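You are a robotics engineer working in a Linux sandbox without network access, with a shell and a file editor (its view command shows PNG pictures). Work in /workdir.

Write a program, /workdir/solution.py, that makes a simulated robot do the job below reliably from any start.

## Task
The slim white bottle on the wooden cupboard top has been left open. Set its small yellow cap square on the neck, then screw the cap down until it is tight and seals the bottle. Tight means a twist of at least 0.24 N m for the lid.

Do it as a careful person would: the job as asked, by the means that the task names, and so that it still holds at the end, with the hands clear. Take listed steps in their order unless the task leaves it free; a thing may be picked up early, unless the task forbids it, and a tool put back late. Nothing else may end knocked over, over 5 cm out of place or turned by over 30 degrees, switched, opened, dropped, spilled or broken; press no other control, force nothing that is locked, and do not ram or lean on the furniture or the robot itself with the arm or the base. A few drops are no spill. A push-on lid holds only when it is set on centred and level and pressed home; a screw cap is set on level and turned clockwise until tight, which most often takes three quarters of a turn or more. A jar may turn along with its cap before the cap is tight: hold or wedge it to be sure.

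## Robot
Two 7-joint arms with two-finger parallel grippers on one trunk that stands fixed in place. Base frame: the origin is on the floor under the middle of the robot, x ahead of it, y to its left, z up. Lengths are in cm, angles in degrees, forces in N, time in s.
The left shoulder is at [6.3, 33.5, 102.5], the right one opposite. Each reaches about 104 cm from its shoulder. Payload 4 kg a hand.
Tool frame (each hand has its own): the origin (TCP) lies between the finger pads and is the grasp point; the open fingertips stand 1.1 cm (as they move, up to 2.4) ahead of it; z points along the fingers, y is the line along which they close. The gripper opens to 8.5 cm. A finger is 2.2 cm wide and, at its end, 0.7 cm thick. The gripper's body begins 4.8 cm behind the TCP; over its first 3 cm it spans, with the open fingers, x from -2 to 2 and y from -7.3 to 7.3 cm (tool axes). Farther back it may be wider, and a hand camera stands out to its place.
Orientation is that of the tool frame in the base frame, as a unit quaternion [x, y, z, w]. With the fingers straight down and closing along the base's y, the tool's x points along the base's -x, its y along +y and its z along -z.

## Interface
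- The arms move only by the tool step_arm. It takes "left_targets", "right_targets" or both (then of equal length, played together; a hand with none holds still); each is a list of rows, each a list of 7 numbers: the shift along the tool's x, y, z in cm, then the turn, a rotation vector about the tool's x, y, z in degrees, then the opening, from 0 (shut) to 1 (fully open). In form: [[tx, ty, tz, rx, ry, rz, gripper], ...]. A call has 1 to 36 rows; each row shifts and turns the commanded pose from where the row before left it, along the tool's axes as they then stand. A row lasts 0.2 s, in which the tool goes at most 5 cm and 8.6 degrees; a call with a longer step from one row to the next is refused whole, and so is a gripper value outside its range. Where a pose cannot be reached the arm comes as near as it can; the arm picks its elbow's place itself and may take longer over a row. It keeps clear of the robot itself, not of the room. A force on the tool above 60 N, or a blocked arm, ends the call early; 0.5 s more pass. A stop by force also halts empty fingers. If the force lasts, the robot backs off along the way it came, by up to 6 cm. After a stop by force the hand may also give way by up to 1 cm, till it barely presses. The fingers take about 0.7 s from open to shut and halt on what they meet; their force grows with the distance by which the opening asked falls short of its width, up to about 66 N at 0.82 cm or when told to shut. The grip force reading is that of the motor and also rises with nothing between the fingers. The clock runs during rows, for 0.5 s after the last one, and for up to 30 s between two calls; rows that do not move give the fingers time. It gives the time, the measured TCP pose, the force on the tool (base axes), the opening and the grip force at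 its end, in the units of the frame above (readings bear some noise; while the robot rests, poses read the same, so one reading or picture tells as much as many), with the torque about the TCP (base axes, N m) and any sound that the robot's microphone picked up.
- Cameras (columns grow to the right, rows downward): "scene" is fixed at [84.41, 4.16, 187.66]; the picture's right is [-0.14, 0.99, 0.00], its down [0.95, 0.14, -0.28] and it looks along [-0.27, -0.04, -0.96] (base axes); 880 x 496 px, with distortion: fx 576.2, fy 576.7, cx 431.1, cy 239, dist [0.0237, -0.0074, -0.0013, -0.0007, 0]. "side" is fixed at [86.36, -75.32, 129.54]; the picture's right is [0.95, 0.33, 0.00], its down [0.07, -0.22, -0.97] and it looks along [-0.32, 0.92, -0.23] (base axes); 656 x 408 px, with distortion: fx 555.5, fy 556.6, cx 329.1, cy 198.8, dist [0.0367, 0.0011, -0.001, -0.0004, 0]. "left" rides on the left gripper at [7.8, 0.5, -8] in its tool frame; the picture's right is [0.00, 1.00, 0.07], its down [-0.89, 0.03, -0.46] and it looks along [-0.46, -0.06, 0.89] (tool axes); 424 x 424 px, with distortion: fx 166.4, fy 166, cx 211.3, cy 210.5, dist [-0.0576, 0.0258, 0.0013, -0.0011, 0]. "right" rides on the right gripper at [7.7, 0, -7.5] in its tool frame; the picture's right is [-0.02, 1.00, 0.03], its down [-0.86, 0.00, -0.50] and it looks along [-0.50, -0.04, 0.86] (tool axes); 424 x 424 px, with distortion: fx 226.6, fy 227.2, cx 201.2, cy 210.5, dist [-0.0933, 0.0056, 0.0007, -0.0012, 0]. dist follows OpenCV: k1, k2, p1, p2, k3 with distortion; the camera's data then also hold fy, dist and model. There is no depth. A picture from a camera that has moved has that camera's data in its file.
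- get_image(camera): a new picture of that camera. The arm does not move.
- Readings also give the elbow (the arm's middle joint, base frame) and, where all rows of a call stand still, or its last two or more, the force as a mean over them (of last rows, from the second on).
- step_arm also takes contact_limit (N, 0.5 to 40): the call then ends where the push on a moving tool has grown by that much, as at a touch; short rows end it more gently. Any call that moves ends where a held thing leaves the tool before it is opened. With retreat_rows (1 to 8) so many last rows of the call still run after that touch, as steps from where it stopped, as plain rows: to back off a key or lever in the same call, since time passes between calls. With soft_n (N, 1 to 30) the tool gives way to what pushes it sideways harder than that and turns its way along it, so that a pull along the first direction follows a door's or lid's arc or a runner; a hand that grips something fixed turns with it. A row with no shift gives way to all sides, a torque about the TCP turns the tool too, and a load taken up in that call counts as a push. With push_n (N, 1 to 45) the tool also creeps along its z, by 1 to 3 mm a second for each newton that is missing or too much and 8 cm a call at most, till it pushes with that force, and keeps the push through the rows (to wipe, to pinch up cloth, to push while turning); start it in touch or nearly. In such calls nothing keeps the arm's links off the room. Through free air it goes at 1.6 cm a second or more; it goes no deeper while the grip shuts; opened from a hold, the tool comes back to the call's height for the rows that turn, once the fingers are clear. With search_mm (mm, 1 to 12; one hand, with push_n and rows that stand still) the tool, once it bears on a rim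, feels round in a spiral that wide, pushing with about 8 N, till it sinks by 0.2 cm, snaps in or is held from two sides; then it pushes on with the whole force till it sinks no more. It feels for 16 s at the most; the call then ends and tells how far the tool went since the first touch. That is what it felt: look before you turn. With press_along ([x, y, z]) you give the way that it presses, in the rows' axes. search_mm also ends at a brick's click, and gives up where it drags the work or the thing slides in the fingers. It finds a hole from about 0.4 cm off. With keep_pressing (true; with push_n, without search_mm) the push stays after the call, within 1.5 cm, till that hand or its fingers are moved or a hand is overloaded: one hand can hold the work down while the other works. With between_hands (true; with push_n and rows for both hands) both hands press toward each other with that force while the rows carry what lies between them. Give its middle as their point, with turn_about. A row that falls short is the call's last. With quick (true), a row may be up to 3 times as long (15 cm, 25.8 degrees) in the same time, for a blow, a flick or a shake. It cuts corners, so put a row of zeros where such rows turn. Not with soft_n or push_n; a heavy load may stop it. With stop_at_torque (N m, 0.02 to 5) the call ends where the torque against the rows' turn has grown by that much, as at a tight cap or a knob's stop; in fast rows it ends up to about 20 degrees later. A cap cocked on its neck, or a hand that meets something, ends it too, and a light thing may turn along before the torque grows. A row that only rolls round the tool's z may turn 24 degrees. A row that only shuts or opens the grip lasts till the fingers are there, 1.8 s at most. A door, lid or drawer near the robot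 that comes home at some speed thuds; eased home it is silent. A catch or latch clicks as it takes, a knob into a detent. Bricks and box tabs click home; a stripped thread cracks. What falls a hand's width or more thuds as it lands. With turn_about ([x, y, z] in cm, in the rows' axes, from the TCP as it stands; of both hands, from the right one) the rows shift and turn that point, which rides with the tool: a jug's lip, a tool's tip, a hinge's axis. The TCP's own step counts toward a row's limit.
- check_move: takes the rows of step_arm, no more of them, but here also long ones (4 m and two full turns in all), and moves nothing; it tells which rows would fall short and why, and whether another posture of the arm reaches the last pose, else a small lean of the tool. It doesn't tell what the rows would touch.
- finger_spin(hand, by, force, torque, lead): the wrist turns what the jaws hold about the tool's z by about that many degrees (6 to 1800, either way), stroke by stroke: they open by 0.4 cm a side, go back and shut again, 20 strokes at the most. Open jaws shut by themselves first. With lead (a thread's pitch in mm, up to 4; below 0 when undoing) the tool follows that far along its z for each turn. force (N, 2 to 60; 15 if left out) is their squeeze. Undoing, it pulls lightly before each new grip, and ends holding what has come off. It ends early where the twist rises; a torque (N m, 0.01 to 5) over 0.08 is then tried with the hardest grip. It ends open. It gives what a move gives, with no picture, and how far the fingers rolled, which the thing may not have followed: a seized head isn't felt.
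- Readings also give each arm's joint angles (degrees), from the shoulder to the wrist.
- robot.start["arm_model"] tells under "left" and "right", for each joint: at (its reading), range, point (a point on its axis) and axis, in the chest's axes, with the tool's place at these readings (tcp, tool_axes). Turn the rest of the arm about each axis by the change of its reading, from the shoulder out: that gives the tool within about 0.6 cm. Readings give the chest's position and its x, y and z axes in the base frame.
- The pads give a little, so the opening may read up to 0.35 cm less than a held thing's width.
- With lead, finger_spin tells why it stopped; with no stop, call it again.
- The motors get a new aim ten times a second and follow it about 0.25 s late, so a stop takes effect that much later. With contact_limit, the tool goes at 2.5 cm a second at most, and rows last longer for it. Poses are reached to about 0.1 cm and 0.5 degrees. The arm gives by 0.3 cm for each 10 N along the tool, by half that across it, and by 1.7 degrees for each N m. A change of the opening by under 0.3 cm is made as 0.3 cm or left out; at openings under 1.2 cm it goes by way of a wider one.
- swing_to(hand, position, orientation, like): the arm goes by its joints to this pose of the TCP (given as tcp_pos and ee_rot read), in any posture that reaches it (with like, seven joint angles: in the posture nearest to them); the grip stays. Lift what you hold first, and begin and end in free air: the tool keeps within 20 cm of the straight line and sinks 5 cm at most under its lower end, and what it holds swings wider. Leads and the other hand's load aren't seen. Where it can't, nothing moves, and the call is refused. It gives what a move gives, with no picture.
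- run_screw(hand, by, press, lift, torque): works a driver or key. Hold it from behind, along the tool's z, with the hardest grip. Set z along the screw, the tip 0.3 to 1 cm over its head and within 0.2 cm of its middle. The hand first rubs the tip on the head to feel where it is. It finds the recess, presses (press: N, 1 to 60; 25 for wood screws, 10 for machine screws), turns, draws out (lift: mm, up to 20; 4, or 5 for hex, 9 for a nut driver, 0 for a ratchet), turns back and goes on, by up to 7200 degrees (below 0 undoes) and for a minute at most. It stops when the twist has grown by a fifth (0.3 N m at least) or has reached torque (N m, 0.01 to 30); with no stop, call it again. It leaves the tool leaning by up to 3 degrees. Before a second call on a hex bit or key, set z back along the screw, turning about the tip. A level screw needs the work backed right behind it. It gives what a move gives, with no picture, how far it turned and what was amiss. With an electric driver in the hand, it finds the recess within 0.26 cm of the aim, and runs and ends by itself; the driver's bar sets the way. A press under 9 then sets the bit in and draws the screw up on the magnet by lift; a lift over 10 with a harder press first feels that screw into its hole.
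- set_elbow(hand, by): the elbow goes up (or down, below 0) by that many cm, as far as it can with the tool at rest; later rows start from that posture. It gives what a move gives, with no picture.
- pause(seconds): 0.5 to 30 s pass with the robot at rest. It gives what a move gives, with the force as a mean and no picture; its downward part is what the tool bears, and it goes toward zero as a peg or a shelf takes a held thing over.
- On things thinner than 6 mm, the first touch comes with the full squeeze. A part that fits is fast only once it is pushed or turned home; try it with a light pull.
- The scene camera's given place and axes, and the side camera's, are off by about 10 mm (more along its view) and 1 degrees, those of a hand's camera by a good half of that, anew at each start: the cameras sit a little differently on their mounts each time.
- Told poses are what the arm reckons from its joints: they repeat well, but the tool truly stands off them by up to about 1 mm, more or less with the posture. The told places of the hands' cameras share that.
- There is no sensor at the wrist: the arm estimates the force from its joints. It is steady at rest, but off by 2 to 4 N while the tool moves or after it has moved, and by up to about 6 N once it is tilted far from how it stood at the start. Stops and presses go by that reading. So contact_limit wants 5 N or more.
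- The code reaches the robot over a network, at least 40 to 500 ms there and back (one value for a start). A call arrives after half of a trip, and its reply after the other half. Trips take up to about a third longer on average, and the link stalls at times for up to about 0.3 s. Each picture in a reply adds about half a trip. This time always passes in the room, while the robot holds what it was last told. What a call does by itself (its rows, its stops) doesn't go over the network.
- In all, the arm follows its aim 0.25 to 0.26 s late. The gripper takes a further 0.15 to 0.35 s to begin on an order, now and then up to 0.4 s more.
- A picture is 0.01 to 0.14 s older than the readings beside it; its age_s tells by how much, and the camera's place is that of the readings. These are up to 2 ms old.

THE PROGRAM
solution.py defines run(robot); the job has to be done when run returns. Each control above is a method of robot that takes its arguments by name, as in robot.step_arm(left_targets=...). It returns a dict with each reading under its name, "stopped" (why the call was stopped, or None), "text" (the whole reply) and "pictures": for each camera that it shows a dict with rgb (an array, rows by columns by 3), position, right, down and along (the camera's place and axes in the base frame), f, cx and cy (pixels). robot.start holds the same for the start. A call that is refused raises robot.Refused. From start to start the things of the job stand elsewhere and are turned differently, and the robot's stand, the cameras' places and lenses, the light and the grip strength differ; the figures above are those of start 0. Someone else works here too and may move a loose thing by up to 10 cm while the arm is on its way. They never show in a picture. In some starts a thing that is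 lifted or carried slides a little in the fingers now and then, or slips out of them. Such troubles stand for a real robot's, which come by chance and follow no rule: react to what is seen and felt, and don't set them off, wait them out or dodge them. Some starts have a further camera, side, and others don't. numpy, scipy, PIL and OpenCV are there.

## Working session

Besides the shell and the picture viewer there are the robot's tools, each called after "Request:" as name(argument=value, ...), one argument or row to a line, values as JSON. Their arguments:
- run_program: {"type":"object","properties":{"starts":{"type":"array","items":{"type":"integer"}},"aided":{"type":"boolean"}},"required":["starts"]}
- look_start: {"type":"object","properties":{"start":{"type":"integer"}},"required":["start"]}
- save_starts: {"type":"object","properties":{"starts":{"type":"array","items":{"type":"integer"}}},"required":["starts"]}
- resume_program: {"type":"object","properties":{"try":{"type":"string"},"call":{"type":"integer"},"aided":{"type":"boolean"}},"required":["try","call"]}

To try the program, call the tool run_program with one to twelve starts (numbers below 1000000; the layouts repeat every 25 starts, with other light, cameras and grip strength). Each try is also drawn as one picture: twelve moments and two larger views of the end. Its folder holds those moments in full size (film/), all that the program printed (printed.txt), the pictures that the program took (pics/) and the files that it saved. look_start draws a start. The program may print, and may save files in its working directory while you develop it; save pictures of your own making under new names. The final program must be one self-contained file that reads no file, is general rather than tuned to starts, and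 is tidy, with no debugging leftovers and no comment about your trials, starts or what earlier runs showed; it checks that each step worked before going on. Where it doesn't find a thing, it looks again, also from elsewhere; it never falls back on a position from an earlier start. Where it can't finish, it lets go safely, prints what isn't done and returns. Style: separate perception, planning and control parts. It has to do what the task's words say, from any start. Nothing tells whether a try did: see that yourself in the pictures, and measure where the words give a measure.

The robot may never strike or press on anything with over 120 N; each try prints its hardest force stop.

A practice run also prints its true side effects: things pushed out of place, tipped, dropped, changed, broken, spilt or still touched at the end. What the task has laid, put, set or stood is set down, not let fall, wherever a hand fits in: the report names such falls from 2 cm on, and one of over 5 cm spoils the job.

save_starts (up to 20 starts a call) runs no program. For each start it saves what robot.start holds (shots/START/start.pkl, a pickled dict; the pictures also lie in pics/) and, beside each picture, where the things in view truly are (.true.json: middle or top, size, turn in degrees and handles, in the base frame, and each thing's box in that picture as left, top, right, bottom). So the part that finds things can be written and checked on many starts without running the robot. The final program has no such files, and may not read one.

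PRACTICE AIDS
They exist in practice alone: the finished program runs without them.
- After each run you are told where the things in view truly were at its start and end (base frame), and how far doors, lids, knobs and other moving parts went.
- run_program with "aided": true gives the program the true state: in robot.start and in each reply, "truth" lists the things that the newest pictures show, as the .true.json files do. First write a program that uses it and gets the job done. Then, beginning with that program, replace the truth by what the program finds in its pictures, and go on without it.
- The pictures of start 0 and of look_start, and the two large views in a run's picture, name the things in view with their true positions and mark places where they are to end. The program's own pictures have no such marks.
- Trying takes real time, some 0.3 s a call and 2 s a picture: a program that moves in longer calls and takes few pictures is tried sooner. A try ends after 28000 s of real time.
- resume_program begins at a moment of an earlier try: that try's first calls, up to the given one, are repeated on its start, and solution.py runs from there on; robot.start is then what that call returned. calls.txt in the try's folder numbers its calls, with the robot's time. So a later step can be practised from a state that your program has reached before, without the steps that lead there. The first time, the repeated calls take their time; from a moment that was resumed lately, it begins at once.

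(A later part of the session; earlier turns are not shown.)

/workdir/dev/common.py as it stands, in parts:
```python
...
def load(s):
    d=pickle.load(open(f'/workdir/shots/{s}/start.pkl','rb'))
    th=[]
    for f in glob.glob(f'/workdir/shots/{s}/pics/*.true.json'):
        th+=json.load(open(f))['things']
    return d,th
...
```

View /tmp/o.png

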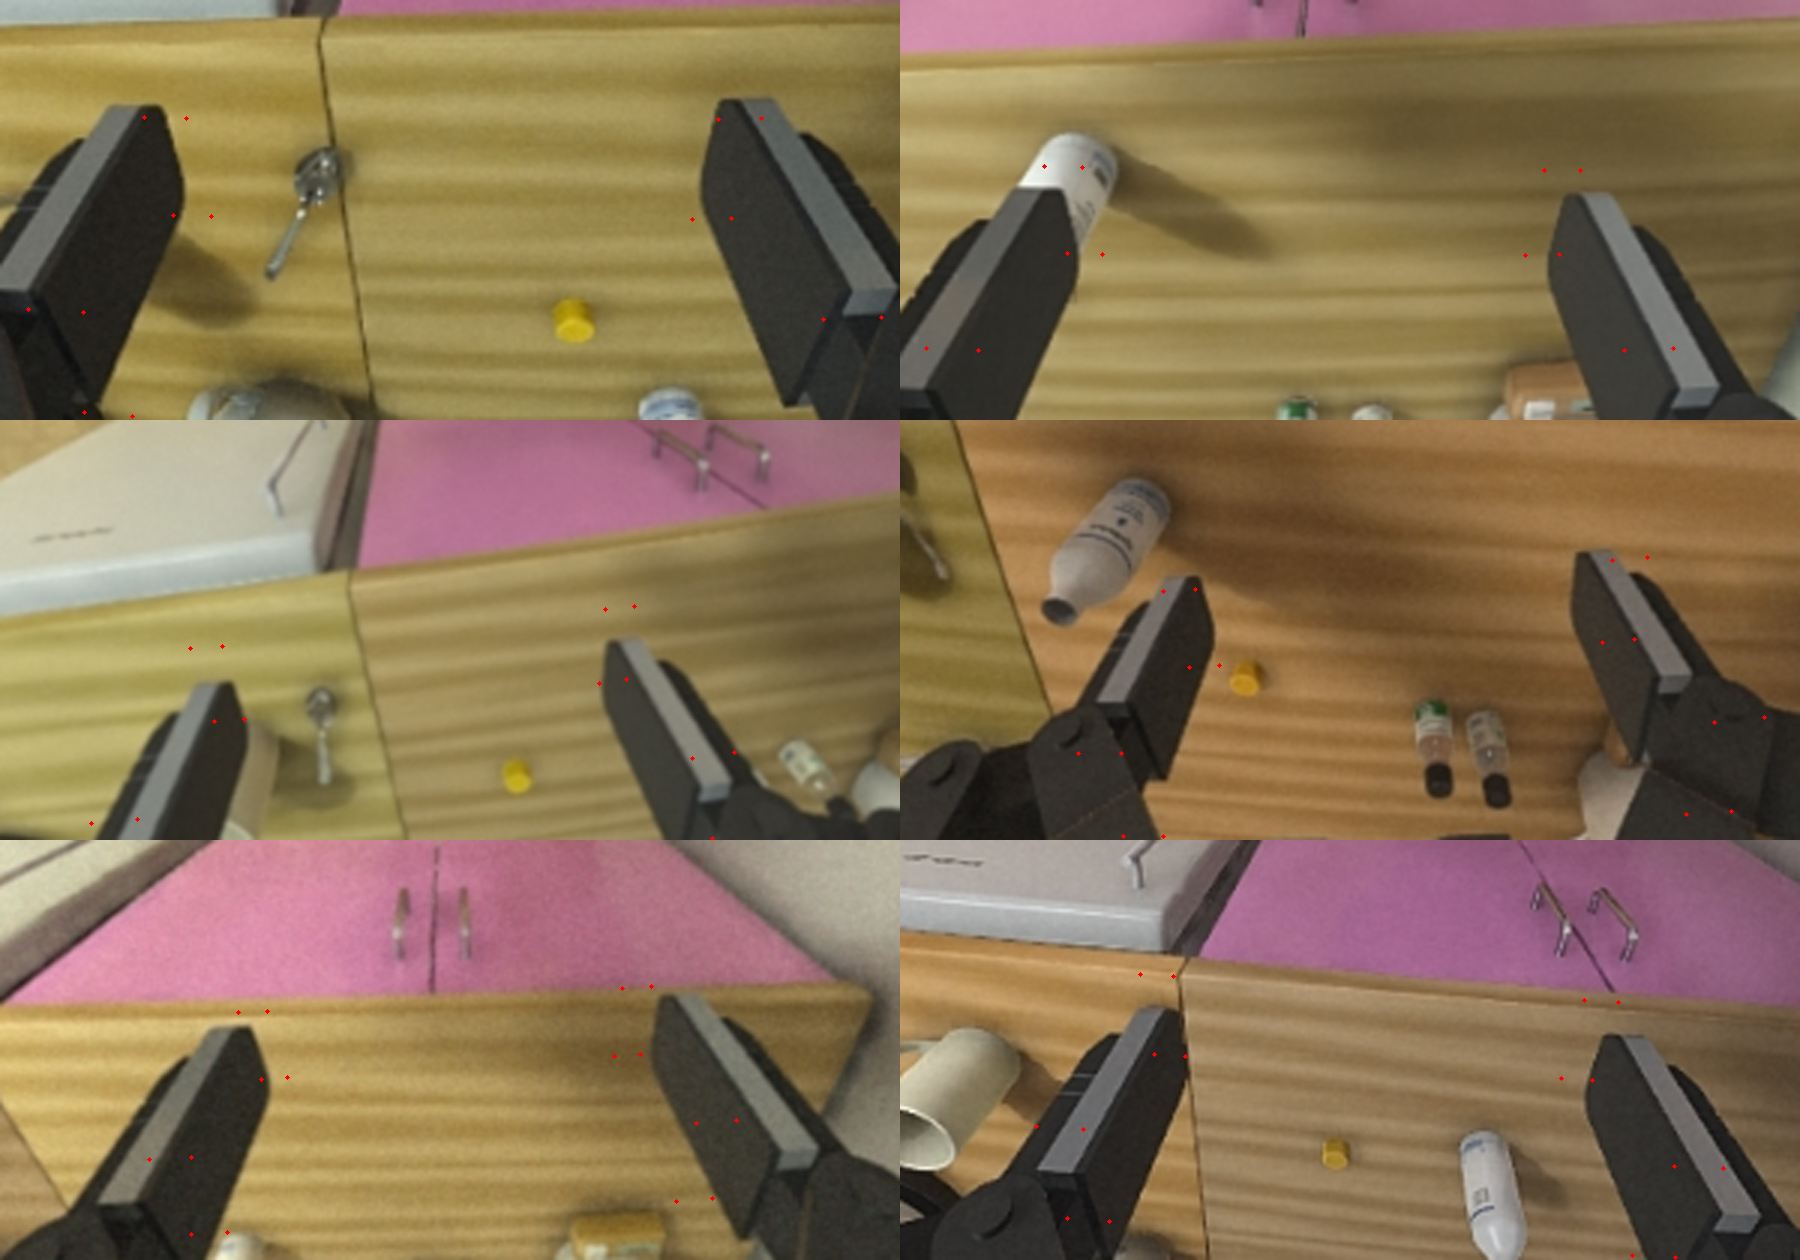

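```bash
cd /workdir; cat > dev/explib.py <<'E'
import numpy as np, pickle
from scipy.spatial.transform import Rotation as Rot
def frame(az, lean, roll=0):
    """tool z leans by `lean` from straight down toward azimuth az; camera behind (roll 0)"""
    return (Rot.from_euler('z',az,degrees=True)*Rot.from_euler('y',180-lean,degrees=True)*Rot.from_euler('z',roll,degrees=True)).as_matrix()
class Rig:
    def __init__(s,robot):
        s.r=robot; s.s=dict(robot.start); s.g={h:min(1,s.s[h+'_grip_width']/8.5) for h in('left','right')}; s.shots=[]
    def pose(s,h): return np.array(s.s[h+'_tcp_pos']),Rot.from_quat(s.s[h+'_ee_rot']).as_matrix()
    def call(s,name,**k):
        r=getattr(s.r,name)(**k); s.s.update(r); return r
    def log(s,h,tag=''):
        d=s.s; print(tag,h,'t',d['time'],d[h+'_tcp_pos'],'F',d[h+'_contact_force'],'T',d[h+'_ft_torque'],'w',d[h+'_grip_width'],d[h+'_gripper_force'],'q',d[h+'_joint angles'],'e',d[h+'_elbow'],d['stopped'])
    def rows(s,h,rows,**k):
        for i in range(0,len(rows),36):
            r=s.call('step_arm',**{h+'_targets':[list(map(float,x)) for x in rows[i:i+36]]},**k)
            if r['stopped']: break
        return r
    def move(s,h,p=None,R=None,step=3,turn=8,tag='',**k):
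        p0,R0=s.pose(h); p=p0 if p is None else np.array(p,float); R=R0 if R is None else R
        rv=Rot.from_matrix(R0.T@R).as_rotvec(degrees=True)
        n=max(1,int(np.ceil(max(np.linalg.norm(p-p0)/step,np.linalg.norm(rv)/turn))))
        rows=[[*((R0@Rot.from_rotvec(rv*i/n,degrees=True).as_matrix()).T@(p-p0)/n),*(rv/n),s.g[h]] for i in range(n)]
        r=s.rows(h,rows,**k); p1,R1=s.pose(h)
        s.log(h,tag+' err %s %.2f'%(np.round(p1-p,2),np.degrees(Rot.from_matrix(R1.T@R).magnitude()))); return r
    def grip(s,h,w,**k):
        s.g[h]=float(np.clip(w/8.5,0,1)); r=s.rows(h,[[0]*6+[s.g[h]]]*2,**k); s.log(h,'grip %.2f'%w); return r
    def shot(s,c,tag):
        r=s.call('get_image',camera=c); s.shots.append((tag,c,{k:v for k,v in s.s.items() if k!='arm_model'})); pickle.dump(s.shots,open('shots.pkl','wb'))
        print('  shot',tag,c,[{k:v for k,v in t.items() if k not in('box','size')} for t in r.get('truth',[]) if t['name'] not in('mug','teaspoon') and 'oil' not in t['name']] if isinstance(r.get('truth',[]),list) else r.get('truth'))
        return r
E
cat dev/explib.py > solution.py; cat >> solution.py <<'E'
def run(robot):
    g=Rig(robot); print(robot.start['truth'])
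    B=np.array([87.6,-4.3,91.1]); C=np.array([75.5,-13.3,91.1]); Z=np.array([0,0,1.]); W=np.array([60,-12,91.1])
    r=g.move('right',[46,-20,120],frame(15,35),tag='survey'); print(r['text'],list(r),list(r['pictures']))
    r=g.shot('right','survey'); print(r['text'],list(r))
    g.move('left',[46,18,120],frame(-30,35),tag='survey'); g.shot('left','survey')
    R=frame(15,20)
    g.move('right',C+Z*2.6-R[:,2]*8,R,tag='pre'); g.grip('right',5.5); g.shot('right','pre')
    g.move('right',C+Z*3.2,R,tag='near'); g.shot('right','near')
    r=g.move('right',C+Z*1.2,R,step=.1,contact_limit=6,tag='touch'); print(r['text'][-300:])
    p,_=g.pose('right'); g.move('right',p+Z*.6,tag='up'); g.grip('right',2.5); g.shot('right','held')
    p,_=g.pose('right'); g.move('right',p+Z*.8,tag='lift'); g.move('right',p+Z*.8+W-C,step=1.5); g.move('right',p+W-C,step=.2); g.grip('right',5.5)
    g.move('right',W+Z*6,frame(90,0)); g.shot('right','pre2')
    g.move('right',W+Z*3);g.move('right',W+Z*1.2,step=.1,contact_limit=6,tag='touch')
    p,_=g.pose('right'); g.move('right',p+Z*.6,tag='up'); g.grip('right',2.5); g.shot('right','held2'); g.grip('right',5.5)
    g.move('right',None,frame(0,0)); g.grip('right',2.4); g.shot('right','held3')
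    g.move('right',[57,-25,110]); g.shot('right','park')
    g.move('left',[50,16,112],frame(-30,60,-90)); g.move('left',[55,12,104],frame(-30,85,180)); g.shot('left','ready')
    R=frame(-30,85,180)
    g.move('left',B+Z*7.2-R[:,2]*8,R); g.shot('left','pre')
    g.move('left',B+Z*7.2,R,step=1); g.shot('left','at'); g.grip('left',4.5); g.shot('left','held')
    g.move('left',B+Z*7.8,R); g.move('left',W+Z*7.8,frame(-55,85,180),step=1.2); g.move('left',W+Z*7.2,frame(-55,85,180),step=.1);g.shot('left','atW')
    g.move('right',W+Z*17.5,frame(0,0)); 
    for c in('left','right','scene','side'): g.shot(c,'hover')
E
```

```text
(no output)
```

Request:
run_program(
  starts=[0],
  aided=true,
)

```text
start 0: the program ran to its end; ended at 67 s after 49 calls; force stops 0; side effects: nail remover/cap is still touched; picture: runs/003_start0/film.png
truly, at the start (base frame, cm): micellar water bottle middle [87.6, -4.3, 97.8], turned -103.0 degrees; teaspoon middle [65.6, -31.9, 91.8], turned 155.0 degrees; mug middle [65.2, -46.9, 95.9], turned -147.0 degrees; lid middle [75.5, -13.3, 92.0], turned 133.0 degrees
truly, at the end (base frame, cm): micellar water bottle middle [87.6, -4.3, 97.8], turned -103.0 degrees; lid middle [60.1, -12.0, 106.7], turned 131.0 degrees; teaspoon middle [65.6, -31.9, 91.8], turned 155.0 degrees; mug middle [65.2, -46.9, 95.9], turned -147.0 degrees; teapot lid middle [88.8, -35.8, 104.0], turned -164.0 degrees; scent diffuser mist key middle [82.5, 28.4, 94.8], slid to -0.0 (shut 0.0, open 0.2); teapot middle [89.2, -35.7, 97.1], turned -164.0 degrees; lid middle [95.9, 4.4, 98.6], turned -135.0 degrees; oil dropper bottle middle [95.9, 4.4, 95.1], turned -135.0 degrees; lid middle [97.3, 10.2, 98.6], turned -130.0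 degrees; scent diffuser lid middle [90.7, 31.5, 103.9], turned to -0.0 degrees (shut 0.0, open 80.0)
truly, parts that move: scent diffuser mist key slides from 0 (shut) to 2 (open) mm: -0 at the start, -0 to -0 on the way, -0 at the end; scent diffuser lid turns from 0 (shut) to 80 (open) degrees: -0 at the start, -0 to -0 on the way, -0 at the end
ilt': 0, 'foot_top_z': [97.7, 99.5]}, {'name': 'scent diffuser lid', 'centre': [90.7, 31.5, 103.9], 'handles': [[90.7, 31.5, 109.3]], 'moves': 'turns', 'axis': [-0.01, 1.0, 0.0], 'pivot': [96.7, 31.5, 101.6], 'now': -0.0, 'shut_open': [0.0, 80.0]}]
  shot hover scene [{'name': 'micellar water bottle', 'centre': [87.6, -4.3, 97.8], 'yaw': -103.0, 'tilt': 0, 'foot_top_z': [91.1, 104.4]}, {'name': 'lid', 'centre': [60.1, -12.0, 106.6], 'yaw': 131.0, 'tilt': 0, 'foot_top_z': [105.7, 107.5]}, {'name': 'teapot lid', 'centre': [88.8, -35.8, 104.0], 'yaw': -164.0, 'tilt': 0, 'foot_top_z': [102.0, 106.0], 'handles': [[88.8, -35.8, 105.6]]}, {'name': 'scent diffuser mist key', 'centre': [82.5, 28.4, 94.8], 'handles': [[82.5, 28.4, 95.1]], 'moves': 'slides', 'axis': [0.0, 0.0, -1.0], 'now': -0.0, 'shut_open': [0.0, 0.2]}, {'name': 'teapot', 'centre': [89.2, -35.7, 97.1], 'yaw': -164.0, 'tilt': 0, 'foot_top_z': [91.1, 103.0], 'handles': [[77.6, -39.0, 98.0]]}, {'name': 'lid', 'centre': [95.9, 4.4, 98.6], 'yaw': -135.0, 'tilt': 0, 'foot_top_z': [97.7, 99.5]}, {'name': 'lid', 'centre': [97.3, 10.2, 98.6], 'yaw': -130.0, 'tilt': 0, 'foot_top_z': [97.7, 99.5]}, {'name': 'scent diffuser lid', 'centre': [90.7, 31.5, 103.9], 'handles': [[90.7, 31.5, 109.3]], 'moves': 'turns', 'axis': [-0.01, 1.0, 0.0], 'pivot': [96.7, 31.5, 101.6], 'now': -0.0, 'shut_open': [0.0, 80.0]}]
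  shot hover side [{'name': 'micellar water bottle', 'centre': [87.6, -4.3, 97.8], 'yaw': -103.0, 'tilt': 0, 'foot_top_z': [91.1, 104.4]}, {'name': 'lid', 'centre': [60.1, -12.0, 106.7], 'yaw': 131.0, 'tilt': 0, 'foot_top_z': [105.8, 107.6]}, {'name': 'teapot lid', 'centre': [88.8, -35.8, 104.0], 'yaw': -164.0, 'tilt': 0, 'foot_top_z': [102.0, 106.0], 'handles': [[88.8, -35.8, 105.6]]}, {'name': 'scent diffuser mist key', 'centre': [82.5, 28.4, 94.8], 'handles': [[82.5, 28.4, 95.1]], 'moves': 'slides', 'axis': [0.0, 0.0, -1.0], 'now': -0.0, 'shut_open': [0.0, 0.2]}, {'name': 'teapot', 'centre': [89.2, -35.7, 97.1], 'yaw': -164.0, 'tilt': 0, 'foot_top_z': [91.1, 103.0], 'handles': [[77.6, -39.0, 98.0]]}, {'name': 'lid', 'centre': [95.9, 4.4, 98.6], 'yaw': -135.0, 'tilt': 0, 'foot_top_z': [97.7, 99.5]}, {'name': 'lid', 'centre': [97.3, 10.2, 98.6], 'yaw': -130.0, 'tilt': 0, 'foot_top_z': [97.7, 99.5]}, {'name': 'scent diffuser lid', 'centre': [90.7, 31.5, 103.9], 'handles': [[90.7, 31.5, 109.3]], 'moves': 'turns', 'axis': [-0.01, 1.0, 0.0], 'pivot': [96.7, 31.5, 101.6], 'now': -0.0, 'shut_open': [0.0, 80.0]}]
```

```bash
cd /workdir; ls runs/003_start0 runs/003_start0/pics | head -60; grep -v "shot " runs/003_start0/printed.txt | grep -v "^left_\|^right_\|^chest" | cut -c1-330
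```

```text
runs/003_start0:
calls.txt
film
film.png
pics
printed.txt
shots.pkl
solution.py

runs/003_start0/pics:
000_left.json
000_left.png
000_right.json
000_right.png
000_scene.json
000_scene.png
000_side.json
000_side.png
002_right.json
002_right.png
005_left.json
005_left.png
009_right.json
009_right.png
011_right.json
011_right.png
016_right.json
016_right.png
024_right.json
024_right.png
030_right.json
030_right.png
035_right.json
035_right.png
037_right.json
037_right.png
040_left.json
040_left.png
043_left.json
043_left.png
045_left.json
045_left.png
047_left.json
047_left.png
054_left.json
054_left.png
057_left.json
057_left.png
058_right.json
058_right.png
059_scene.json
059_scene.png
060_side.json
060_side.png
[{'name': 'micellar water bottle', 'centre': [87.6, -4.3, 97.8], 'size': [4.8, 4.8, 13.3], 'yaw': -103.0, 'tilt': 0, 'foot_top_z': [91.1, 104.4]}, {'name': 'teaspoon', 'centre': [65.6, -31.9, 91.8], 'size': [14.0, 2.9, 1.4], 'yaw': 155.0, 'tilt': 0, 'foot_top_z': [91.1, 92.6], 'handles': [[67.3, -32.7, 91.8]]}, {'name': 'mug', '
survey err [-0.04  0.07  0.06] 0.07 right t 2.8 [45.96, -19.93, 120.06] F [-0.5, -1.3, 0.7] T [0.0, -0.1, 0.01] w 8.53 0.0 q [16.0, -9.7, -3.1, 97.0, 2.2, 57.7, 175.3] e [-0.68, -35.5, 144.0] None
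time: 2.8
right joints allow a turn about the tool's z of: [360.0, 0.0]
taken ['stopped', 'text', 'taken', 'truth', 'pictures']
survey err [ 0.01 -0.29 -0.22] 0.92 left t 5.5 [46.01, 17.71, 119.78] F [-0.6, 1.4, 0.0] T [-0.12, -0.04, 0.1] w 8.53 0.1 q [82.5, -16.6, 48.7, 97.1, 15.6, 59.7, 175.3] e [5.2, 44.6, 142.9] None
pre err [0.17 0.19 0.11] 0.12 right t 9.6 [73.03, -13.82, 101.33] F [-2.0, -0.6, 0.2] T [0.02, -0.22, 0.05] w 8.53 0.1 q [10.6, 42.5, -13.2, 54.3, 11.4, 64.1, 173.0] e [33.9, -28.3, 133.61] None
grip 5.50 right t 11.9 [72.95, -13.8, 101.27] F [-1.5, 0.5, 0.9] T [-0.12, -0.12, -0.22] w 5.51 0.1 q [10.5, 42.4, -13.2, 54.7, 11.4, 63.9, 173.0] e [33.91, -28.4, 133.59] None
near err [ 0.   -0.02 -0.13] 0.31 right t 13.2 [75.5, -13.32, 94.17] F [-1.9, -0.9, 1.2] T [0.02, -0.23, 0.0] w 5.51 0.0 q [10.8, 48.7, -12.8, 55.4, 13.0, 57.1, 172.2] e [37.1, -27.6, 130.29] None
touch err [0.02 0.07 1.03] 0.20 right t 17.1 [75.52, -13.23, 93.33] F [-0.7, -0.3, 2.2] T [-0.13, -0.13, -0.07] w 5.51 0.0 q [9.2, 49.3, -15.9, 56.4, 15.6, 55.8, 171.0] e [37.48, -28.49, 130.0] stopped in row 16 (right hand): the force on the tool changed by as much as was asked; the commanded pose now lies on the row's line, as
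5, 102.49]
hardest press of base, trunk or arm so far: 47 N
stopped in row 16 (right hand): the force on the tool changed by as much as was asked; the commanded pose now lies on the row's line, as far along as the tool got
up err [-0.02 -0.13 -0.02] 0.11 right t 18.6 [75.5, -13.36, 93.91] F [-1.2, 1.4, 0.1] T [-0.36, -0.17, -0.09] w 5.51 0.1 q [9.1, 49.0, -16.1, 56.0, 15.5, 56.5, 171.2] e [37.3, -28.61, 130.19] None
grip 2.50 right t 20.0 [75.55, -13.31, 93.96] F [-1.3, 0.5, 0.3] T [-0.11, -0.21, -0.05] w 2.75 18.8 q [9.3, 49.4, -16.0, 55.0, 15.3, 57.6, 170.8] e [37.52, -28.42, 130.01] None
lift err [ 0.   -0.04 -0.05] 0.00 right t 21.0 [75.55, -13.35, 94.71] F [-1.5, 0.8, -0.9] T [-0.36, -0.3, -0.16] w 2.75 17.9 q [9.3, 49.1, -16.1, 54.2, 15.3, 58.7, 171.0] e [37.39, -28.5, 130.2] None
 err [ 0.06 -0.1  -0.06] 0.11 right t 23.8 [60.11, -12.11, 94.7] F [-0.4, 0.2, 0.2] T [-0.04, -0.09, -0.13] w 2.75 18.3 q [11.3, 30.1, -16.9, 90.3, 17.5, 42.2, 159.0] e [26.69, -29.39, 139.01] None
 err [-0.   -0.02 -0.  ] 0.16 right t 25.2 [60.05, -12.03, 93.96] F [-1.1, 0.2, 2.4] T [-0.08, -0.14, -0.08] w 2.75 18.5 q [11.5, 30.7, -16.8, 90.9, 17.8, 41.2, 158.5] e [27.0, -29.31, 138.8] None
grip 5.50 right t 26.8 [60.0, -11.98, 93.95] F [-1.2, 0.2, 1.8] T [-0.12, -0.14, -0.1] w 5.48 0.1 q [11.5, 30.6, -16.8, 90.9, 17.8, 41.2, 158.5] e [27.0, -29.31, 138.8] None
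 err [ 0.1  -0.1  -1.24] 29.49 right t 29.5 [60.1, -12.1, 95.86] F [-0.7, -0.4, -0.9] T [-0.05, -0.2, -0.03] w 5.48 0.0 q [-9.1, 76.6, -112.1, 72.7, 87.2, 107.7, 175.4] e [46.13, -40.89, 112.8] None
 err [-0.07  0.07  0.08] 0.24 right t 30.4 [59.93, -11.93, 94.18] F [-1.8, -0.1, -0.4] T [-0.11, -0.36, 0.02] w 5.48 0.1 q [-10.3, 76.2, -108.1, 74.7, 85.1, 103.8, 174.6] e [45.81, -41.6, 113.08] None
touch err [-0.03  0.02  1.13] 0.28 right t 33.3 [59.97, -11.98, 93.43] F [-2.1, 0.2, 1.3] T [-0.25, -0.21, 0.06] w 5.48 1.2 q [-11.3, 74.8, -104.3, 75.3, 82.4, 100.3, 175.0] e [45.4, -42.19, 114.11] stopped in row 11 (right hand): the force on the tool changed by as much as was asked; the commanded pose now lies on the row's lin
up err [-0.01  0.08 -0.06] 0.16 right t 34.1 [59.96, -11.9, 93.97] F [-2.6, 0.2, 0.1] T [-0.16, -0.26, -0.09] w 5.48 0.1 q [-11.1, 74.2, -104.4, 74.8, 82.0, 100.6, 175.1] e [45.3, -42.1, 114.51] None
grip 2.50 right t 36.1 [60.05, -11.95, 94.02] F [-3.0, -0.1, 0.0] T [-0.18, -0.38, -0.09] w 2.81 18.4 q [-11.1, 74.2, -104.3, 74.6, 82.0, 100.6, 175.3] e [45.3, -42.1, 114.59] None
grip 5.50 right t 37.9 [60.02, -11.9, 94.02] F [-2.9, -0.4, 0.1] T [-0.12, -0.41, -0.11] w 5.48 0.1 q [-11.1, 74.1, -104.3, 74.7, 82.0, 100.5, 175.2] e [45.3, -42.1, 114.59] None
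 err [-0.02 -0.04 -0.04] 0.26 right t 40.0 [60.0, -11.94, 93.98] F [-2.3, 0.0, 0.6] T [-0.13, -0.4, -0.02] w 5.48 0.0 q [-6.1, 69.5, -93.4, 63.6, 72.9, 102.1, 120.0] e [44.78, -38.4, 117.79] None
grip 2.40 right t 41.4 [59.98, -11.98, 93.99] F [-2.4, -0.1, 0.9] T [-0.13, -0.39, -0.02] w 2.73 18.3 q [-6.2, 69.4, -93.4, 63.6, 72.9, 102.1, 120.1] e [44.78, -38.42, 117.91] None
 err [ 0.04 -0.02  0.02] 0.11 right t 43.5 [57.04, -25.02, 110.02] F [-1.1, 1.2, -0.3] T [-0.3, -0.14, 0.11] w 2.73 16.9 q [-20.1, 47.7, -83.1, 56.7, 50.4, 107.2, 139.7] e [34.5, -44.6, 131.19] None
 err [-3.29  1.29  6.15] 85.82 left t 44.7 [46.71, 17.29, 118.15] F [-1.3, 0.1, 0.3] T [0.02, -0.11, 0.21] w 8.53 0.0 q [84.8, -16.5, 51.3, 99.9, 16.6, 55.6, 166.8] e [5.71, 44.49, 143.01] stopped in row 3 (left hand): the arm was blocked (upper arm on something outside); the commanded pose is now the measured one
 err [-8.18  5.5  13.81] 174.25 left t 45.6 [46.82, 17.5, 117.81] F [-1.2, -0.3, -0.4] T [0.1, -0.26, 0.22] w 8.53 0.1 q [86.8, -16.5, 52.3, 99.9, 18.5, 56.2, 165.2] e [6.2, 44.49, 142.98] stopped in row 1 (left hand): the arm was blocked (upper arm on something outside); the commanded pose is now the measured one
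 err [-30.25  15.63  16.7 ] 156.07 left t 47.1 [50.45, 15.31, 115.7] F [-1.6, 0.3, 0.6] T [0.09, -0.06, 0.19] w 8.53 0.0 q [106.5, -17.7, 75.3, 98.7, 12.8, 50.6, 156.3] e [10.41, 44.39, 142.7] stopped in row 4 (left hand): the arm was blocked (upper arm on something outside); the commanded pose is now the measured one
 err [-35.59  18.69  16.84] 151.17 left t 48.4 [52.01, 14.39, 115.14] F [-1.6, 0.6, 1.0] T [-0.02, -0.1, 0.35] w 8.53 0.0 q [114.7, -19.1, 82.6, 97.6, 14.2, 49.1, 150.7] e [12.5, 44.5, 142.5] stopped in row 4 (left hand): the arm was blocked (upper arm on something outside); the commanded pose is now the measured one
grip 4.50 left t 50.1 [52.03, 14.38, 115.11] F [-1.3, 0.6, 0.5] T [-0.01, -0.1, 0.18] w 4.52 0.0 q [114.8, -19.1, 82.8, 97.6, 14.1, 49.0, 150.5] e [12.5, 44.5, 142.5] None
 err [-34.04  17.75  15.61] 145.14 left t 51.3 [53.56, 13.45, 114.51] F [-0.6, 0.2, 1.4] T [0.06, 0.02, 0.32] w 4.52 0.1 q [120.9, -20.3, 89.3, 96.9, 12.9, 46.7, 147.1] e [14.21, 44.41, 142.19] stopped in row 3 (left hand): the arm was blocked (upper arm on something outside); the commanded pose is now the measured one
 err [-6.1  23.09 14.62] 123.68 left t 52.5 [53.9, 11.09, 113.52] F [-1.0, 0.8, 0.7] T [-0.01, 0.19, 0.2] w 4.52 0.1 q [126.7, -22.0, 94.3, 96.9, 10.2, 44.5, 140.4] e [16.12, 44.39, 141.69] stopped in row 4 (left hand): the arm was blocked (upper arm on something outside); the commanded pose is now the measured one
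 err [-5.15 18.23 12.81] 101.16 left t 65.2 [54.85, 6.23, 111.11] F [-1.2, 1.1, 0.4] T [0.0, 0.04, 0.19] w 4.52 0.0 q [136.0, -28.0, 101.9, 99.0, 3.2, 35.8, 127.9] e [20.72, 45.41, 139.91] stopped in row 22 (left hand): the arm was blocked (upper arm on something outside); the commanded pose is now the measured one
 err [0.01 0.02 0.02] 0.28 right t 66.9 [60.01, -11.98, 108.62] F [-0.8, -0.9, 0.3] T [0.01, -0.27, -0.01] w 2.73 17.3 q [3.0, 52.9, -75.8, 39.4, 55.5, 110.3, 136.1] e [39.2, -32.31, 128.39] None
```

```bash
cd /workdir; sed -n 3,32p runs/003_start0/printed.txt | cut -c1-600; cat > dev/kin.py <<'E'
import numpy as np
from scipy.spatial.transform import Rotation as Rot
def rot(a,t):
    x,y,z=a;K=np.array([[0,-z,y],[z,0,-x],[-y,x,0]]);return np.eye(3)+np.sin(t)*K+(1-np.cos(t))*K@K
class Kin:
    def __init__(s,start,h):
        m=start['arm_model'][h]; c=np.array(start['chest position']); A=np.array(start['chest axes']).T
        s.at=np.radians(m['at']); s.lim=np.radians(m['range']); s.pt=c+np.array(m['point'])@A.T; s.ax=np.array(m['axis'])@A.T; s.ax/=np.linalg.norm(s.ax,axis=1)[:,None]
        s.tcp=c+A@m['tcp']; s.R=Rot.from_matrix(A@np.array(m['tool_axes']).T).as_matrix()
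    def fk(s,q):
        R=np.eye(3);t=np.zeros(3);P=[];A=[]
        for i in range(7):
            P.append(R@s.pt[i]+t);A.append(R@s.ax[i])
            R=R@rot(s.ax[i],q[i]-s.at[i]); t=P[-1]-R@s.pt[i]
        return R@s.tcp+t,R@s.R,np.array(P),np.array(A)
    def ik(s,q,p,R,w=np.ones(7),n=20):
        q=q.copy()
        for _ in range(n):
            p0,R0,P,A=s.fk(q); e=np.r_[(p-p0)/100,Rot.from_matrix(R@R0.T).as_rotvec()]
            if np.abs(e).max()<1e-4: break
            J=np.vstack([np.cross(A,p0-P).T/100,A.T])*w
            q=np.clip(q+w*(J.T@np.linalg.solve(J@J.T+1e-4*np.eye(6),e)),s.lim[:,0],s.lim[:,1])
        return q,np.abs(e).max()
    def line(s,q,p,R,w=np.ones(7)):
        p0,R0,_,_=s.fk(q); rv=Rot.from_matrix(R0.T@R).as_rotvec(); n=int(max(np.linalg.norm(p-p0)/1.5,np.linalg.norm(rv)/.06))+1
        out=[]
        for i in range(1,n+1):
            q,e=s.ik(q,p0+(p-p0)*i/n,R0@Rot.from_rotvec(rv*i/n).as_matrix(),w); out.append((q,e))
        return out
E
cd dev; python3 -c "
from kin import *; from common import load; import re
np.set_printoptions(precision=1,suppress=True,linewidth=200)
d,_=load(0)
for h in('right','left'):
  K=Kin(d,h);q=K.at
  for l in open('../runs/003_start0/printed.txt'):
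    m=re.search(h+r' t [\d.]+ (\[.*?\]) F.* q (\[.*?\])',l)
    if not m: continue
    q1=np.radians(eval(m[2]));p,R,_,_=K.fk(q1)
    if np.abs(q1-q).max()>.1: print(h,'fkerr',p-eval(m[1]),'dq',np.degrees(q1-q),'miss',np.degrees(K.line(q,p,R)[-1][0]-q1))
    q=q1
"
```

```text
time: 2.8
left_tcp_pos: [34.55, 14.75, 120.04]
left_ee_rot: [0.002, 1.0, 0.0, 0.0]
left_contact_force: [-0.2, -0.6, 0.4]
left_ft_torque: [0.12, 0.02, 0.05]
left_grip_width: 8.53
left_gripper_force: 0.0
left_joint angles: [29.7, 4.3, -3.0, 73.6, 0.2, 102.0, 147.6]
left_elbow: [9.01, 31.9, 144.4]
right_tcp_pos: [45.96, -19.93, 120.06]
right_ee_rot: [-0.125, 0.946, 0.039, 0.298]
right_contact_force: [-0.5, -1.3, 0.7]
right_ft_torque: [0.0, -0.1, 0.01]
right_grip_width: 8.53
right_gripper_force: 0.0
right_joint angles: [16.0, -9.7, -3.1, 97.0, 2.2, 57.7, 175.3]
right_elbow: [-0.68, -35.5, 144.0]
right joints allow a turn about the tool's z of: [360.0, 0.0]
chest position: [0.01, 0.0, 102.48]
chest axes: [[1.0, 0.0, 0.0], [0.0, 1.0, 0.0], [0.0, 0.0, 1.0]] ['stopped', 'text', 'time', 'left_tcp_pos', 'left_ee_rot', 'left_contact_force', 'left_ft_torque', 'left_grip_width', 'left_gripper_force', 'left_joint angles', 'left_elbow', 'right_tcp_pos', 'right_ee_rot', 'right_contact_force', 'right_ft_torque', 'right_grip_width', 'right_gripper_force', 'right_joint angles', 'right_elbow', "right joints allow a turn about the tool's z of", 'chest position', 'chest axes', 'truth', 'pictures'] []
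  shot survey right [{'name': 'micellar water bottle', 'centre': [87.6, -4.3, 97.8], 'yaw': -103.0, 'tilt': 0, 'foot_top_z': [91.1, 104.4]}, {'name': 'lid', 'centre': [75.5, -13.3, 92.0], 'yaw': 133.0, 'tilt': 0, 'foot_top_z': [91.1, 92.9]}]
taken ['stopped', 'text', 'taken', 'truth', 'pictures']
survey err [ 0.01 -0.29 -0.22] 0.92 left t 5.5 [46.01, 17.71, 119.78] F [-0.6, 1.4, 0.0] T [-0.12, -0.04, 0.1] w 8.53 0.1 q [82.5, -16.6, 48.7, 97.1, 15.6, 59.7, 175.3] e [5.2, 44.6, 142.9] None
  shot survey left [{'name': 'micellar water bottle', 'centre': [87.6, -4.3, 97.8], 'yaw': -103.0, 'tilt': 0, 'foot_top_z': [91.1, 104.4]}, {'name': 'lid', 'centre': [75.5, -13.3, 92.0], 'yaw': 133.0, 'tilt': 0, 'foot_top_z': [91.1, 92.9]}]
pre err [0.17 0.19 0.11] 0.12 right t 9.6 [73.03, -13.82, 101.33] F [-2.0, -0.6, 0.2] T [0.02, -0.22, 0.05] w 8.53 0.1 q [10.6, 42.5, -13.2, 54.3, 11.4, 64.1, 173.0] e [33.9, -28.3, 133.61] None
grip 5.50 right t 11.9 [72.95, -13.8, 101.27] F [-1.5, 0.5, 0.9] T [-0.12, -0.12, -0.22] w 5.51 0.1 q [10.5, 42.4, -13.2, 54.7, 11.4, 63.9, 173.0] e [33.91, -28.4, 133.59] None
  shot pre right [{'name': 'micellar water bottle', 'centre': [87.6, -4.3, 97.8], 'yaw': -103.0, 'tilt': 0, 'foot_top_z': [91.1, 104.4]}, {'name': 'lid', 'centre': [75.5, -13.3, 92.0], 'yaw': 133.0, 'tilt': 0, 'foot_top_z': [91.1, 92.9]}, {'name': 'teapot lid', 'centre': [88.8, -35.8, 104.0], 'yaw': -164.0, 'tilt': 0, 'foot_top_z': [102.0, 106.0], 'handles': [[88.8, -35.8, 105.6]]}, {'name': 'teapot', 'centre': [89.2, -35.7, 97.1], 'yaw': -164.0, 'tilt': 0, 'foot_top_z': [91.1, 103.0], 'handles': [[77.6, -39.0, 98.0]]}, {'name': 'lid', 'centre': [95.9, 4.4, 98.6], 'yaw': -135.0, 'tilt': 0, 'fo
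near err [ 0.   -0.02 -0.13] 0.31 right t 13.2 [75.5, -13.32, 94.17] F [-1.9, -0.9, 1.2] T [0.02, -0.23, 0.0] w 5.51 0.0 q [10.8, 48.7, -12.8, 55.4, 13.0, 57.1, 172.2] e [37.1, -27.6, 130.29] None
  shot near right [{'name': 'micellar water bottle', 'centre': [87.6, -4.3, 97.8], 'yaw': -103.0, 'tilt': 0, 'foot_top_z': [91.1, 104.4]}, {'name': 'lid', 'centre': [75.5, -13.3, 92.0], 'yaw': 133.0, 'tilt': 0, 'foot_top_z': [91.1, 92.9]}, {'name': 'teapot', 'centre': [89.2, -35.7, 97.1], 'yaw': -164.0, 'tilt': 0, 'foot_top_z': [91.1, 103.0], 'handles': [[77.6, -39.0, 98.0]]}, {'name': 'lid', 'centre': [95.9, 4.4, 98.6], 'yaw': -135.0, 'tilt': 0, 'foot_top_z': [97.7, 99.5]}, {'name': 'teapot lid', 'centre': [88.8, -35.8, 104.0], 'yaw': -164.0, 'tilt': 0, 'foot_top_z': [102.0, 106.0], 'handles'
touch err [0.02 0.07 1.03] 0.20 right t 17.1 [75.52, -13.23, 93.33] F [-0.7, -0.3, 2.2] T [-0.13, -0.13, -0.07] w 5.51 0.0 q [9.2, 49.3, -15.9, 56.4, 15.6, 55.8, 171.0] e [37.48, -28.49, 130.0] stopped in row 16 (right hand): the force on the tool changed by as much as was asked; the commanded pose now lies on the row's line, as far along as the tool got
right fkerr [-0. -0.  0.] dq [ 49.8 -26.2  67.5  18.9 -13.5 -38.4  29.6] miss [-6.6  0.  -5.1 -0.1 -1.9 -0.  -0.3]
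right fkerr [0.1 0.2 0. ] dq [ -5.4  52.2 -10.1 -42.7   9.2   6.4  -2.3] miss [ 2.  -0.4  4.8  0.1 -4.  -0.3  2. ]
right fkerr [0.  0.1 0. ] dq [ 0.3  6.3  0.4  0.7  1.6 -6.8 -0.8] miss [ 0.2 -0.1  0.6  0.  -0.5 -0.1  0.3]
right fkerr [ 0. -0.  0.] dq [  2.  -19.   -0.8  36.1   2.2 -16.5 -12. ] miss [ 0.8 -0.2  1.3  0.  -1.1 -0.2  0.8]
right fkerr [0.  0.1 0. ] dq [-20.6  46.  -95.3 -18.2  69.4  66.5  16.9] miss [ -2.9  -9.1  15.5  -0.1 -13.5 -12.5  -0.4]
right fkerr [-0.   0.1 -0.1] dq [  5.   -4.6  10.9 -11.1  -9.1   1.6 -55.2] miss [ 0.3  2.  -3.9  0.   3.4  2.5 -0.8]
right fkerr [ 0.  -0.   0.1] dq [-13.9 -21.7  10.3  -6.9 -22.5   5.1  19.6] miss [  1.    8.5 -18.9   0.   15.3   9.5  -7. ]
right fkerr [-0.   0.2  0. ] dq [ 23.1   5.2   7.3 -17.3   5.1   3.1  -3.6] miss [-0.  0. -0.  0.  0.  0. -0.]
left fkerr [ 0.   0.2 -0.1] dq [ 52.8 -21.   51.7  23.5  15.3 -42.3  27.7] miss [ 0.3 -0.1  0.1  0.   0.2  0.  -0.3]
left fkerr [ 0.1  0.2 -0. ] dq [ 2.3  0.1  2.6  2.8  1.  -4.1 -8.5] miss [-4.   1.3 -1.9 -0.  -2.8 -0.5  2.6]
left fkerr [-0.   0.1 -0. ] dq [19.7 -1.2 23.  -1.2 -5.7 -5.6 -8.9] miss [ -7.3   6.3   0.5   0.  -12.5  -0.8  11.1]
left fkerr [ 0.1  0.1 -0. ] dq [ 8.2 -1.4  7.3 -1.1  1.4 -1.5 -5.6] miss [-1.   2.   1.5  0.  -4.  -0.5  3.5]
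left fkerr [ 0.1  0.1 -0. ] dq [ 6.1 -1.2  6.5 -0.7 -1.2 -2.3 -3.4] miss [-0.   0.1  0.2  0.  -0.3 -0.   0.3]
left fkerr [ 0.   0.2 -0. ] dq [ 5.8 -1.7  5.   0.  -2.7 -2.2 -6.7] miss [ 0.   0.2  0.3  0.  -0.5 -0.   0.4]
left fkerr [-0.   0.1 -0.1] dq [  9.3  -6.    7.6   2.1  -7.   -8.7 -12.5] miss [ 0.   0.1  0.1 -0.  -0.2 -0.   0.2]
```

```bash
cd /workdir/dev; cat > sim_left.py <<'E'
from kin import *; from common import load; from explib import frame
np.set_printoptions(precision=0,suppress=True,linewidth=200)
Z=np.array([0,0,1.])
for s in range(0,25):
    d,th=load(s); K=Kin(d,'left'); b=[t for t in th if t['name'].startswith('mic')][0]; B=np.r_[b['centre'][:2],b['foot_top_z'][0]]
    az=np.degrees(np.arctan2(B[1]-33.5,B[0]-6.3)); r=np.hypot(B[1]-33.5,B[0]-6.3)
    az=np.interp(r,[65,90],[-55,az-8])
    R=frame(az,85,180); W=np.array([60,-8,B[2]])
    path=[([38,14,120],frame(-15,15,-100)),([46,12,116],frame(-30,50,180)),(B+Z*7.2-R[:,2]*8,R),(B+Z*7.2,R),(W+Z*7.2,frame(-55,85,180)),(B+Z*7.2,R),(B+Z*7.2-R[:,2]*8,R),([46,12,116],frame(-30,50,180))]
    q=K.at; o=[]; qs=[]
    for p,R in path:
        L=K.line(q,np.array(p,float),R); q=L[-1][0]; qs+=[x for x,_ in L]
        E=np.array([K.fk(x)[2][3] for x,_ in L]); o.append('%2.0f/%3.0f%s'%(E[:,1].max(),E[:,2].min(),'!' if max(e for _,e in L)>2e-3 else ' '))
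    print(s,B[:2],*o,np.degrees(np.min(qs,0)),np.degrees(np.max(qs,0)))
E
python3 sim_left.py
```

```text
0 [88. -4.] 34/144  37/144  36/126  13/121  12/122  12/121  13/122  37/127  [  19.  -12.   -5.   74. -162.    8.   12.] [ 45.  63.  32. 121.   5. 101. 155.]
1 [60.  3.] 35/143  33/143  34/133  33/132  29/131  30/131  34/132  35/135  [ -14.  -14.  -41.   74. -146.   18.   29.] [ 20.  47.   4. 138.   8.  95. 175.]
2 [67.  5.] 34/143  34/143  35/131  31/130  27/130  28/130  31/130  36/133  [  -4.  -13.  -30.   73. -147.   17.   23.] [ 26.  49.  17. 132.   7.  94. 169.]
3 [ 57. -16.] 34/140  37/144  46/115  41/114  46/113  45/114  42/114  46/118  [ 11. -76. -12.  49. -56. -59.  15.] [172.  26. 112. 137.  18. 105. 138.]
4 [72. -2.] 34/144  34/143  35/132  24/129  21/130  21/129  25/130  35/133  [  -1.  -13.  -24.   81. -147.   13.   22.] [ 28.  50.  13. 128.   4.  94. 166.]
5 [ 84. -19.] 34/144  38/144  37/123   7/117  10/118  10/117   8/118  38/124  [  27.  -12.    1.   61. -162.    7.    8.] [ 52.  69.  33. 120.   5.  93. 152.]
6 [ 90. -16.] 34/143  38/144  37/121  10/115  11/116  11/115  10/116  38/123  [  27.  -12.   -0.   51. -160.    7.    8.] [ 48.  72.  31. 119.   5.  94. 153.]
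7 [ 86. -21.] 34/144  36/144  36/123  11/117  15/118  15/116  11/118  36/124  [  13.  -12.  -12.   53. -160.    5.   17.] [ 41.  70.  19. 119.   5.  93. 161.]
8 [ 76. -18.] 34/140  38/144  37/125   5/121   7/122   7/121   5/122  38/127  [  26.  -13.   -3.   51. -161.    6.    7.] [ 68.  63.  49. 123.   5. 102. 144.]
9 [ 84. -12.] 34/144  38/144  37/123   7/119   7/120   7/119   7/120  38/124  [  27.  -13.   -0.   74. -164.    7.    6.] [ 61.  67.  46. 122.   5.  93. 146.]
10 [78. 11.] 34/145  37/144  37/126  20/124  18/124  18/124  21/124  38/127  [  19.  -12.   -5.   72. -150.   11.   12.] [ 66.  59.  58. 128.   5. 105. 150.]
11 [ 88. -19.] 34/144  38/144  37/122   9/116  12/117  12/116   9/117  38/124  [  26.  -12.    0.   53. -160.    7.   10.] [ 47.  71.  29. 119.   5.  94. 155.]
12 [74. -4.] 34/144  38/144  38/130! 34/127! 34/127! 34/127! 34/127! 34/132  [  25.  -55.   -2.   74. -151.    4.   11.] [175.  18. 164. 128.   5.  93. 175.]
13 [92.  4.] 34/145  37/144  37/124  14/119  13/120  14/119  13/120  38/125  [  23.  -12.   -1.   71. -162.    8.    9.] [ 50.  66.  41. 121.   5. 105. 150.]
14 [68. -1.] 34/144  35/144  36/131  20/129  17/129  17/129  20/129  37/133  [   9.  -12.  -14.   73. -148.   12.   16.] [ 48.  51.  35. 131.   4. 102. 157.]
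15 [84.  4.] 34/145  37/144  36/127  16/123  14/124  15/123  16/124  37/128  [  19.  -12.   -4.   78. -153.   10.   11.] [ 54.  60.  44. 124.   5.  98. 151.]
16 [78. 10.] 34/145  37/144  38/124  17/122  15/122  15/122  18/122  52/125  [  23.  -29.   -1.   74. -152.  -44.   12.] [105.  62.  83. 128.   5. 105. 148.]
17 [81.  9.] 34/144  37/144  37/126  18/123  16/124  17/123  19/124  37/127  [  20.  -12.   -4.   69. -150.   10.   11.] [ 63.  60.  54. 126.   5. 107. 149.]
18 [54.  6.] 34/145  37/144  69/102! 68/101  61/101  63/101  69/101  68/107! [  9. -93. -12.  75. -61. -40.  15.] [157.   1.  95. 145.   5. 104. 148.]
19 [64.  9.] 44/143  45/143  67/114  66/114  59/116  60/116  67/114  65/119  [-110.    1. -142.   81.    1.  -46.  -14.] [-13.  75. -58. 132.  60.  98. 142.]
20 [60.  5.] 34/144  35/144  38/129  21/129  17/129  17/129  22/129  40/132  [   9.  -12.  -13.   74. -149.   13.   19.] [ 70.  50.  58. 139.   4. 109. 160.]
21 [72.  7.] 36/144  41/143  64/108  63/107  58/108  58/107  64/108  64/112  [ 36. -84.   8.  78. -21. -42.  -1.] [159.  -3. 108. 130.  26. 104. 148.]
22 [68.  3.] 34/144  36/144  37/128  18/127  15/127  16/127  19/127  38/130  [  14.  -12.  -12.   80. -150.   10.   14.] [ 65.  54.  53. 133.   5.  99. 152.]
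23 [89.  8.] 34/145  38/144  37/123  14/120  13/120  13/120  14/120  38/125  [  25.  -12.   -0.   80. -159.    9.    8.] [ 65.  65.  55. 123.   5.  97. 146.]
24 [63.  2.] 35/144  34/143  34/133  33/131  29/131  30/131  34/131  35/135  [ -14.  -14.  -38.   75. -146.   18.   29.] [ 19.  47.   2. 134.   7.  95. 175.]
```

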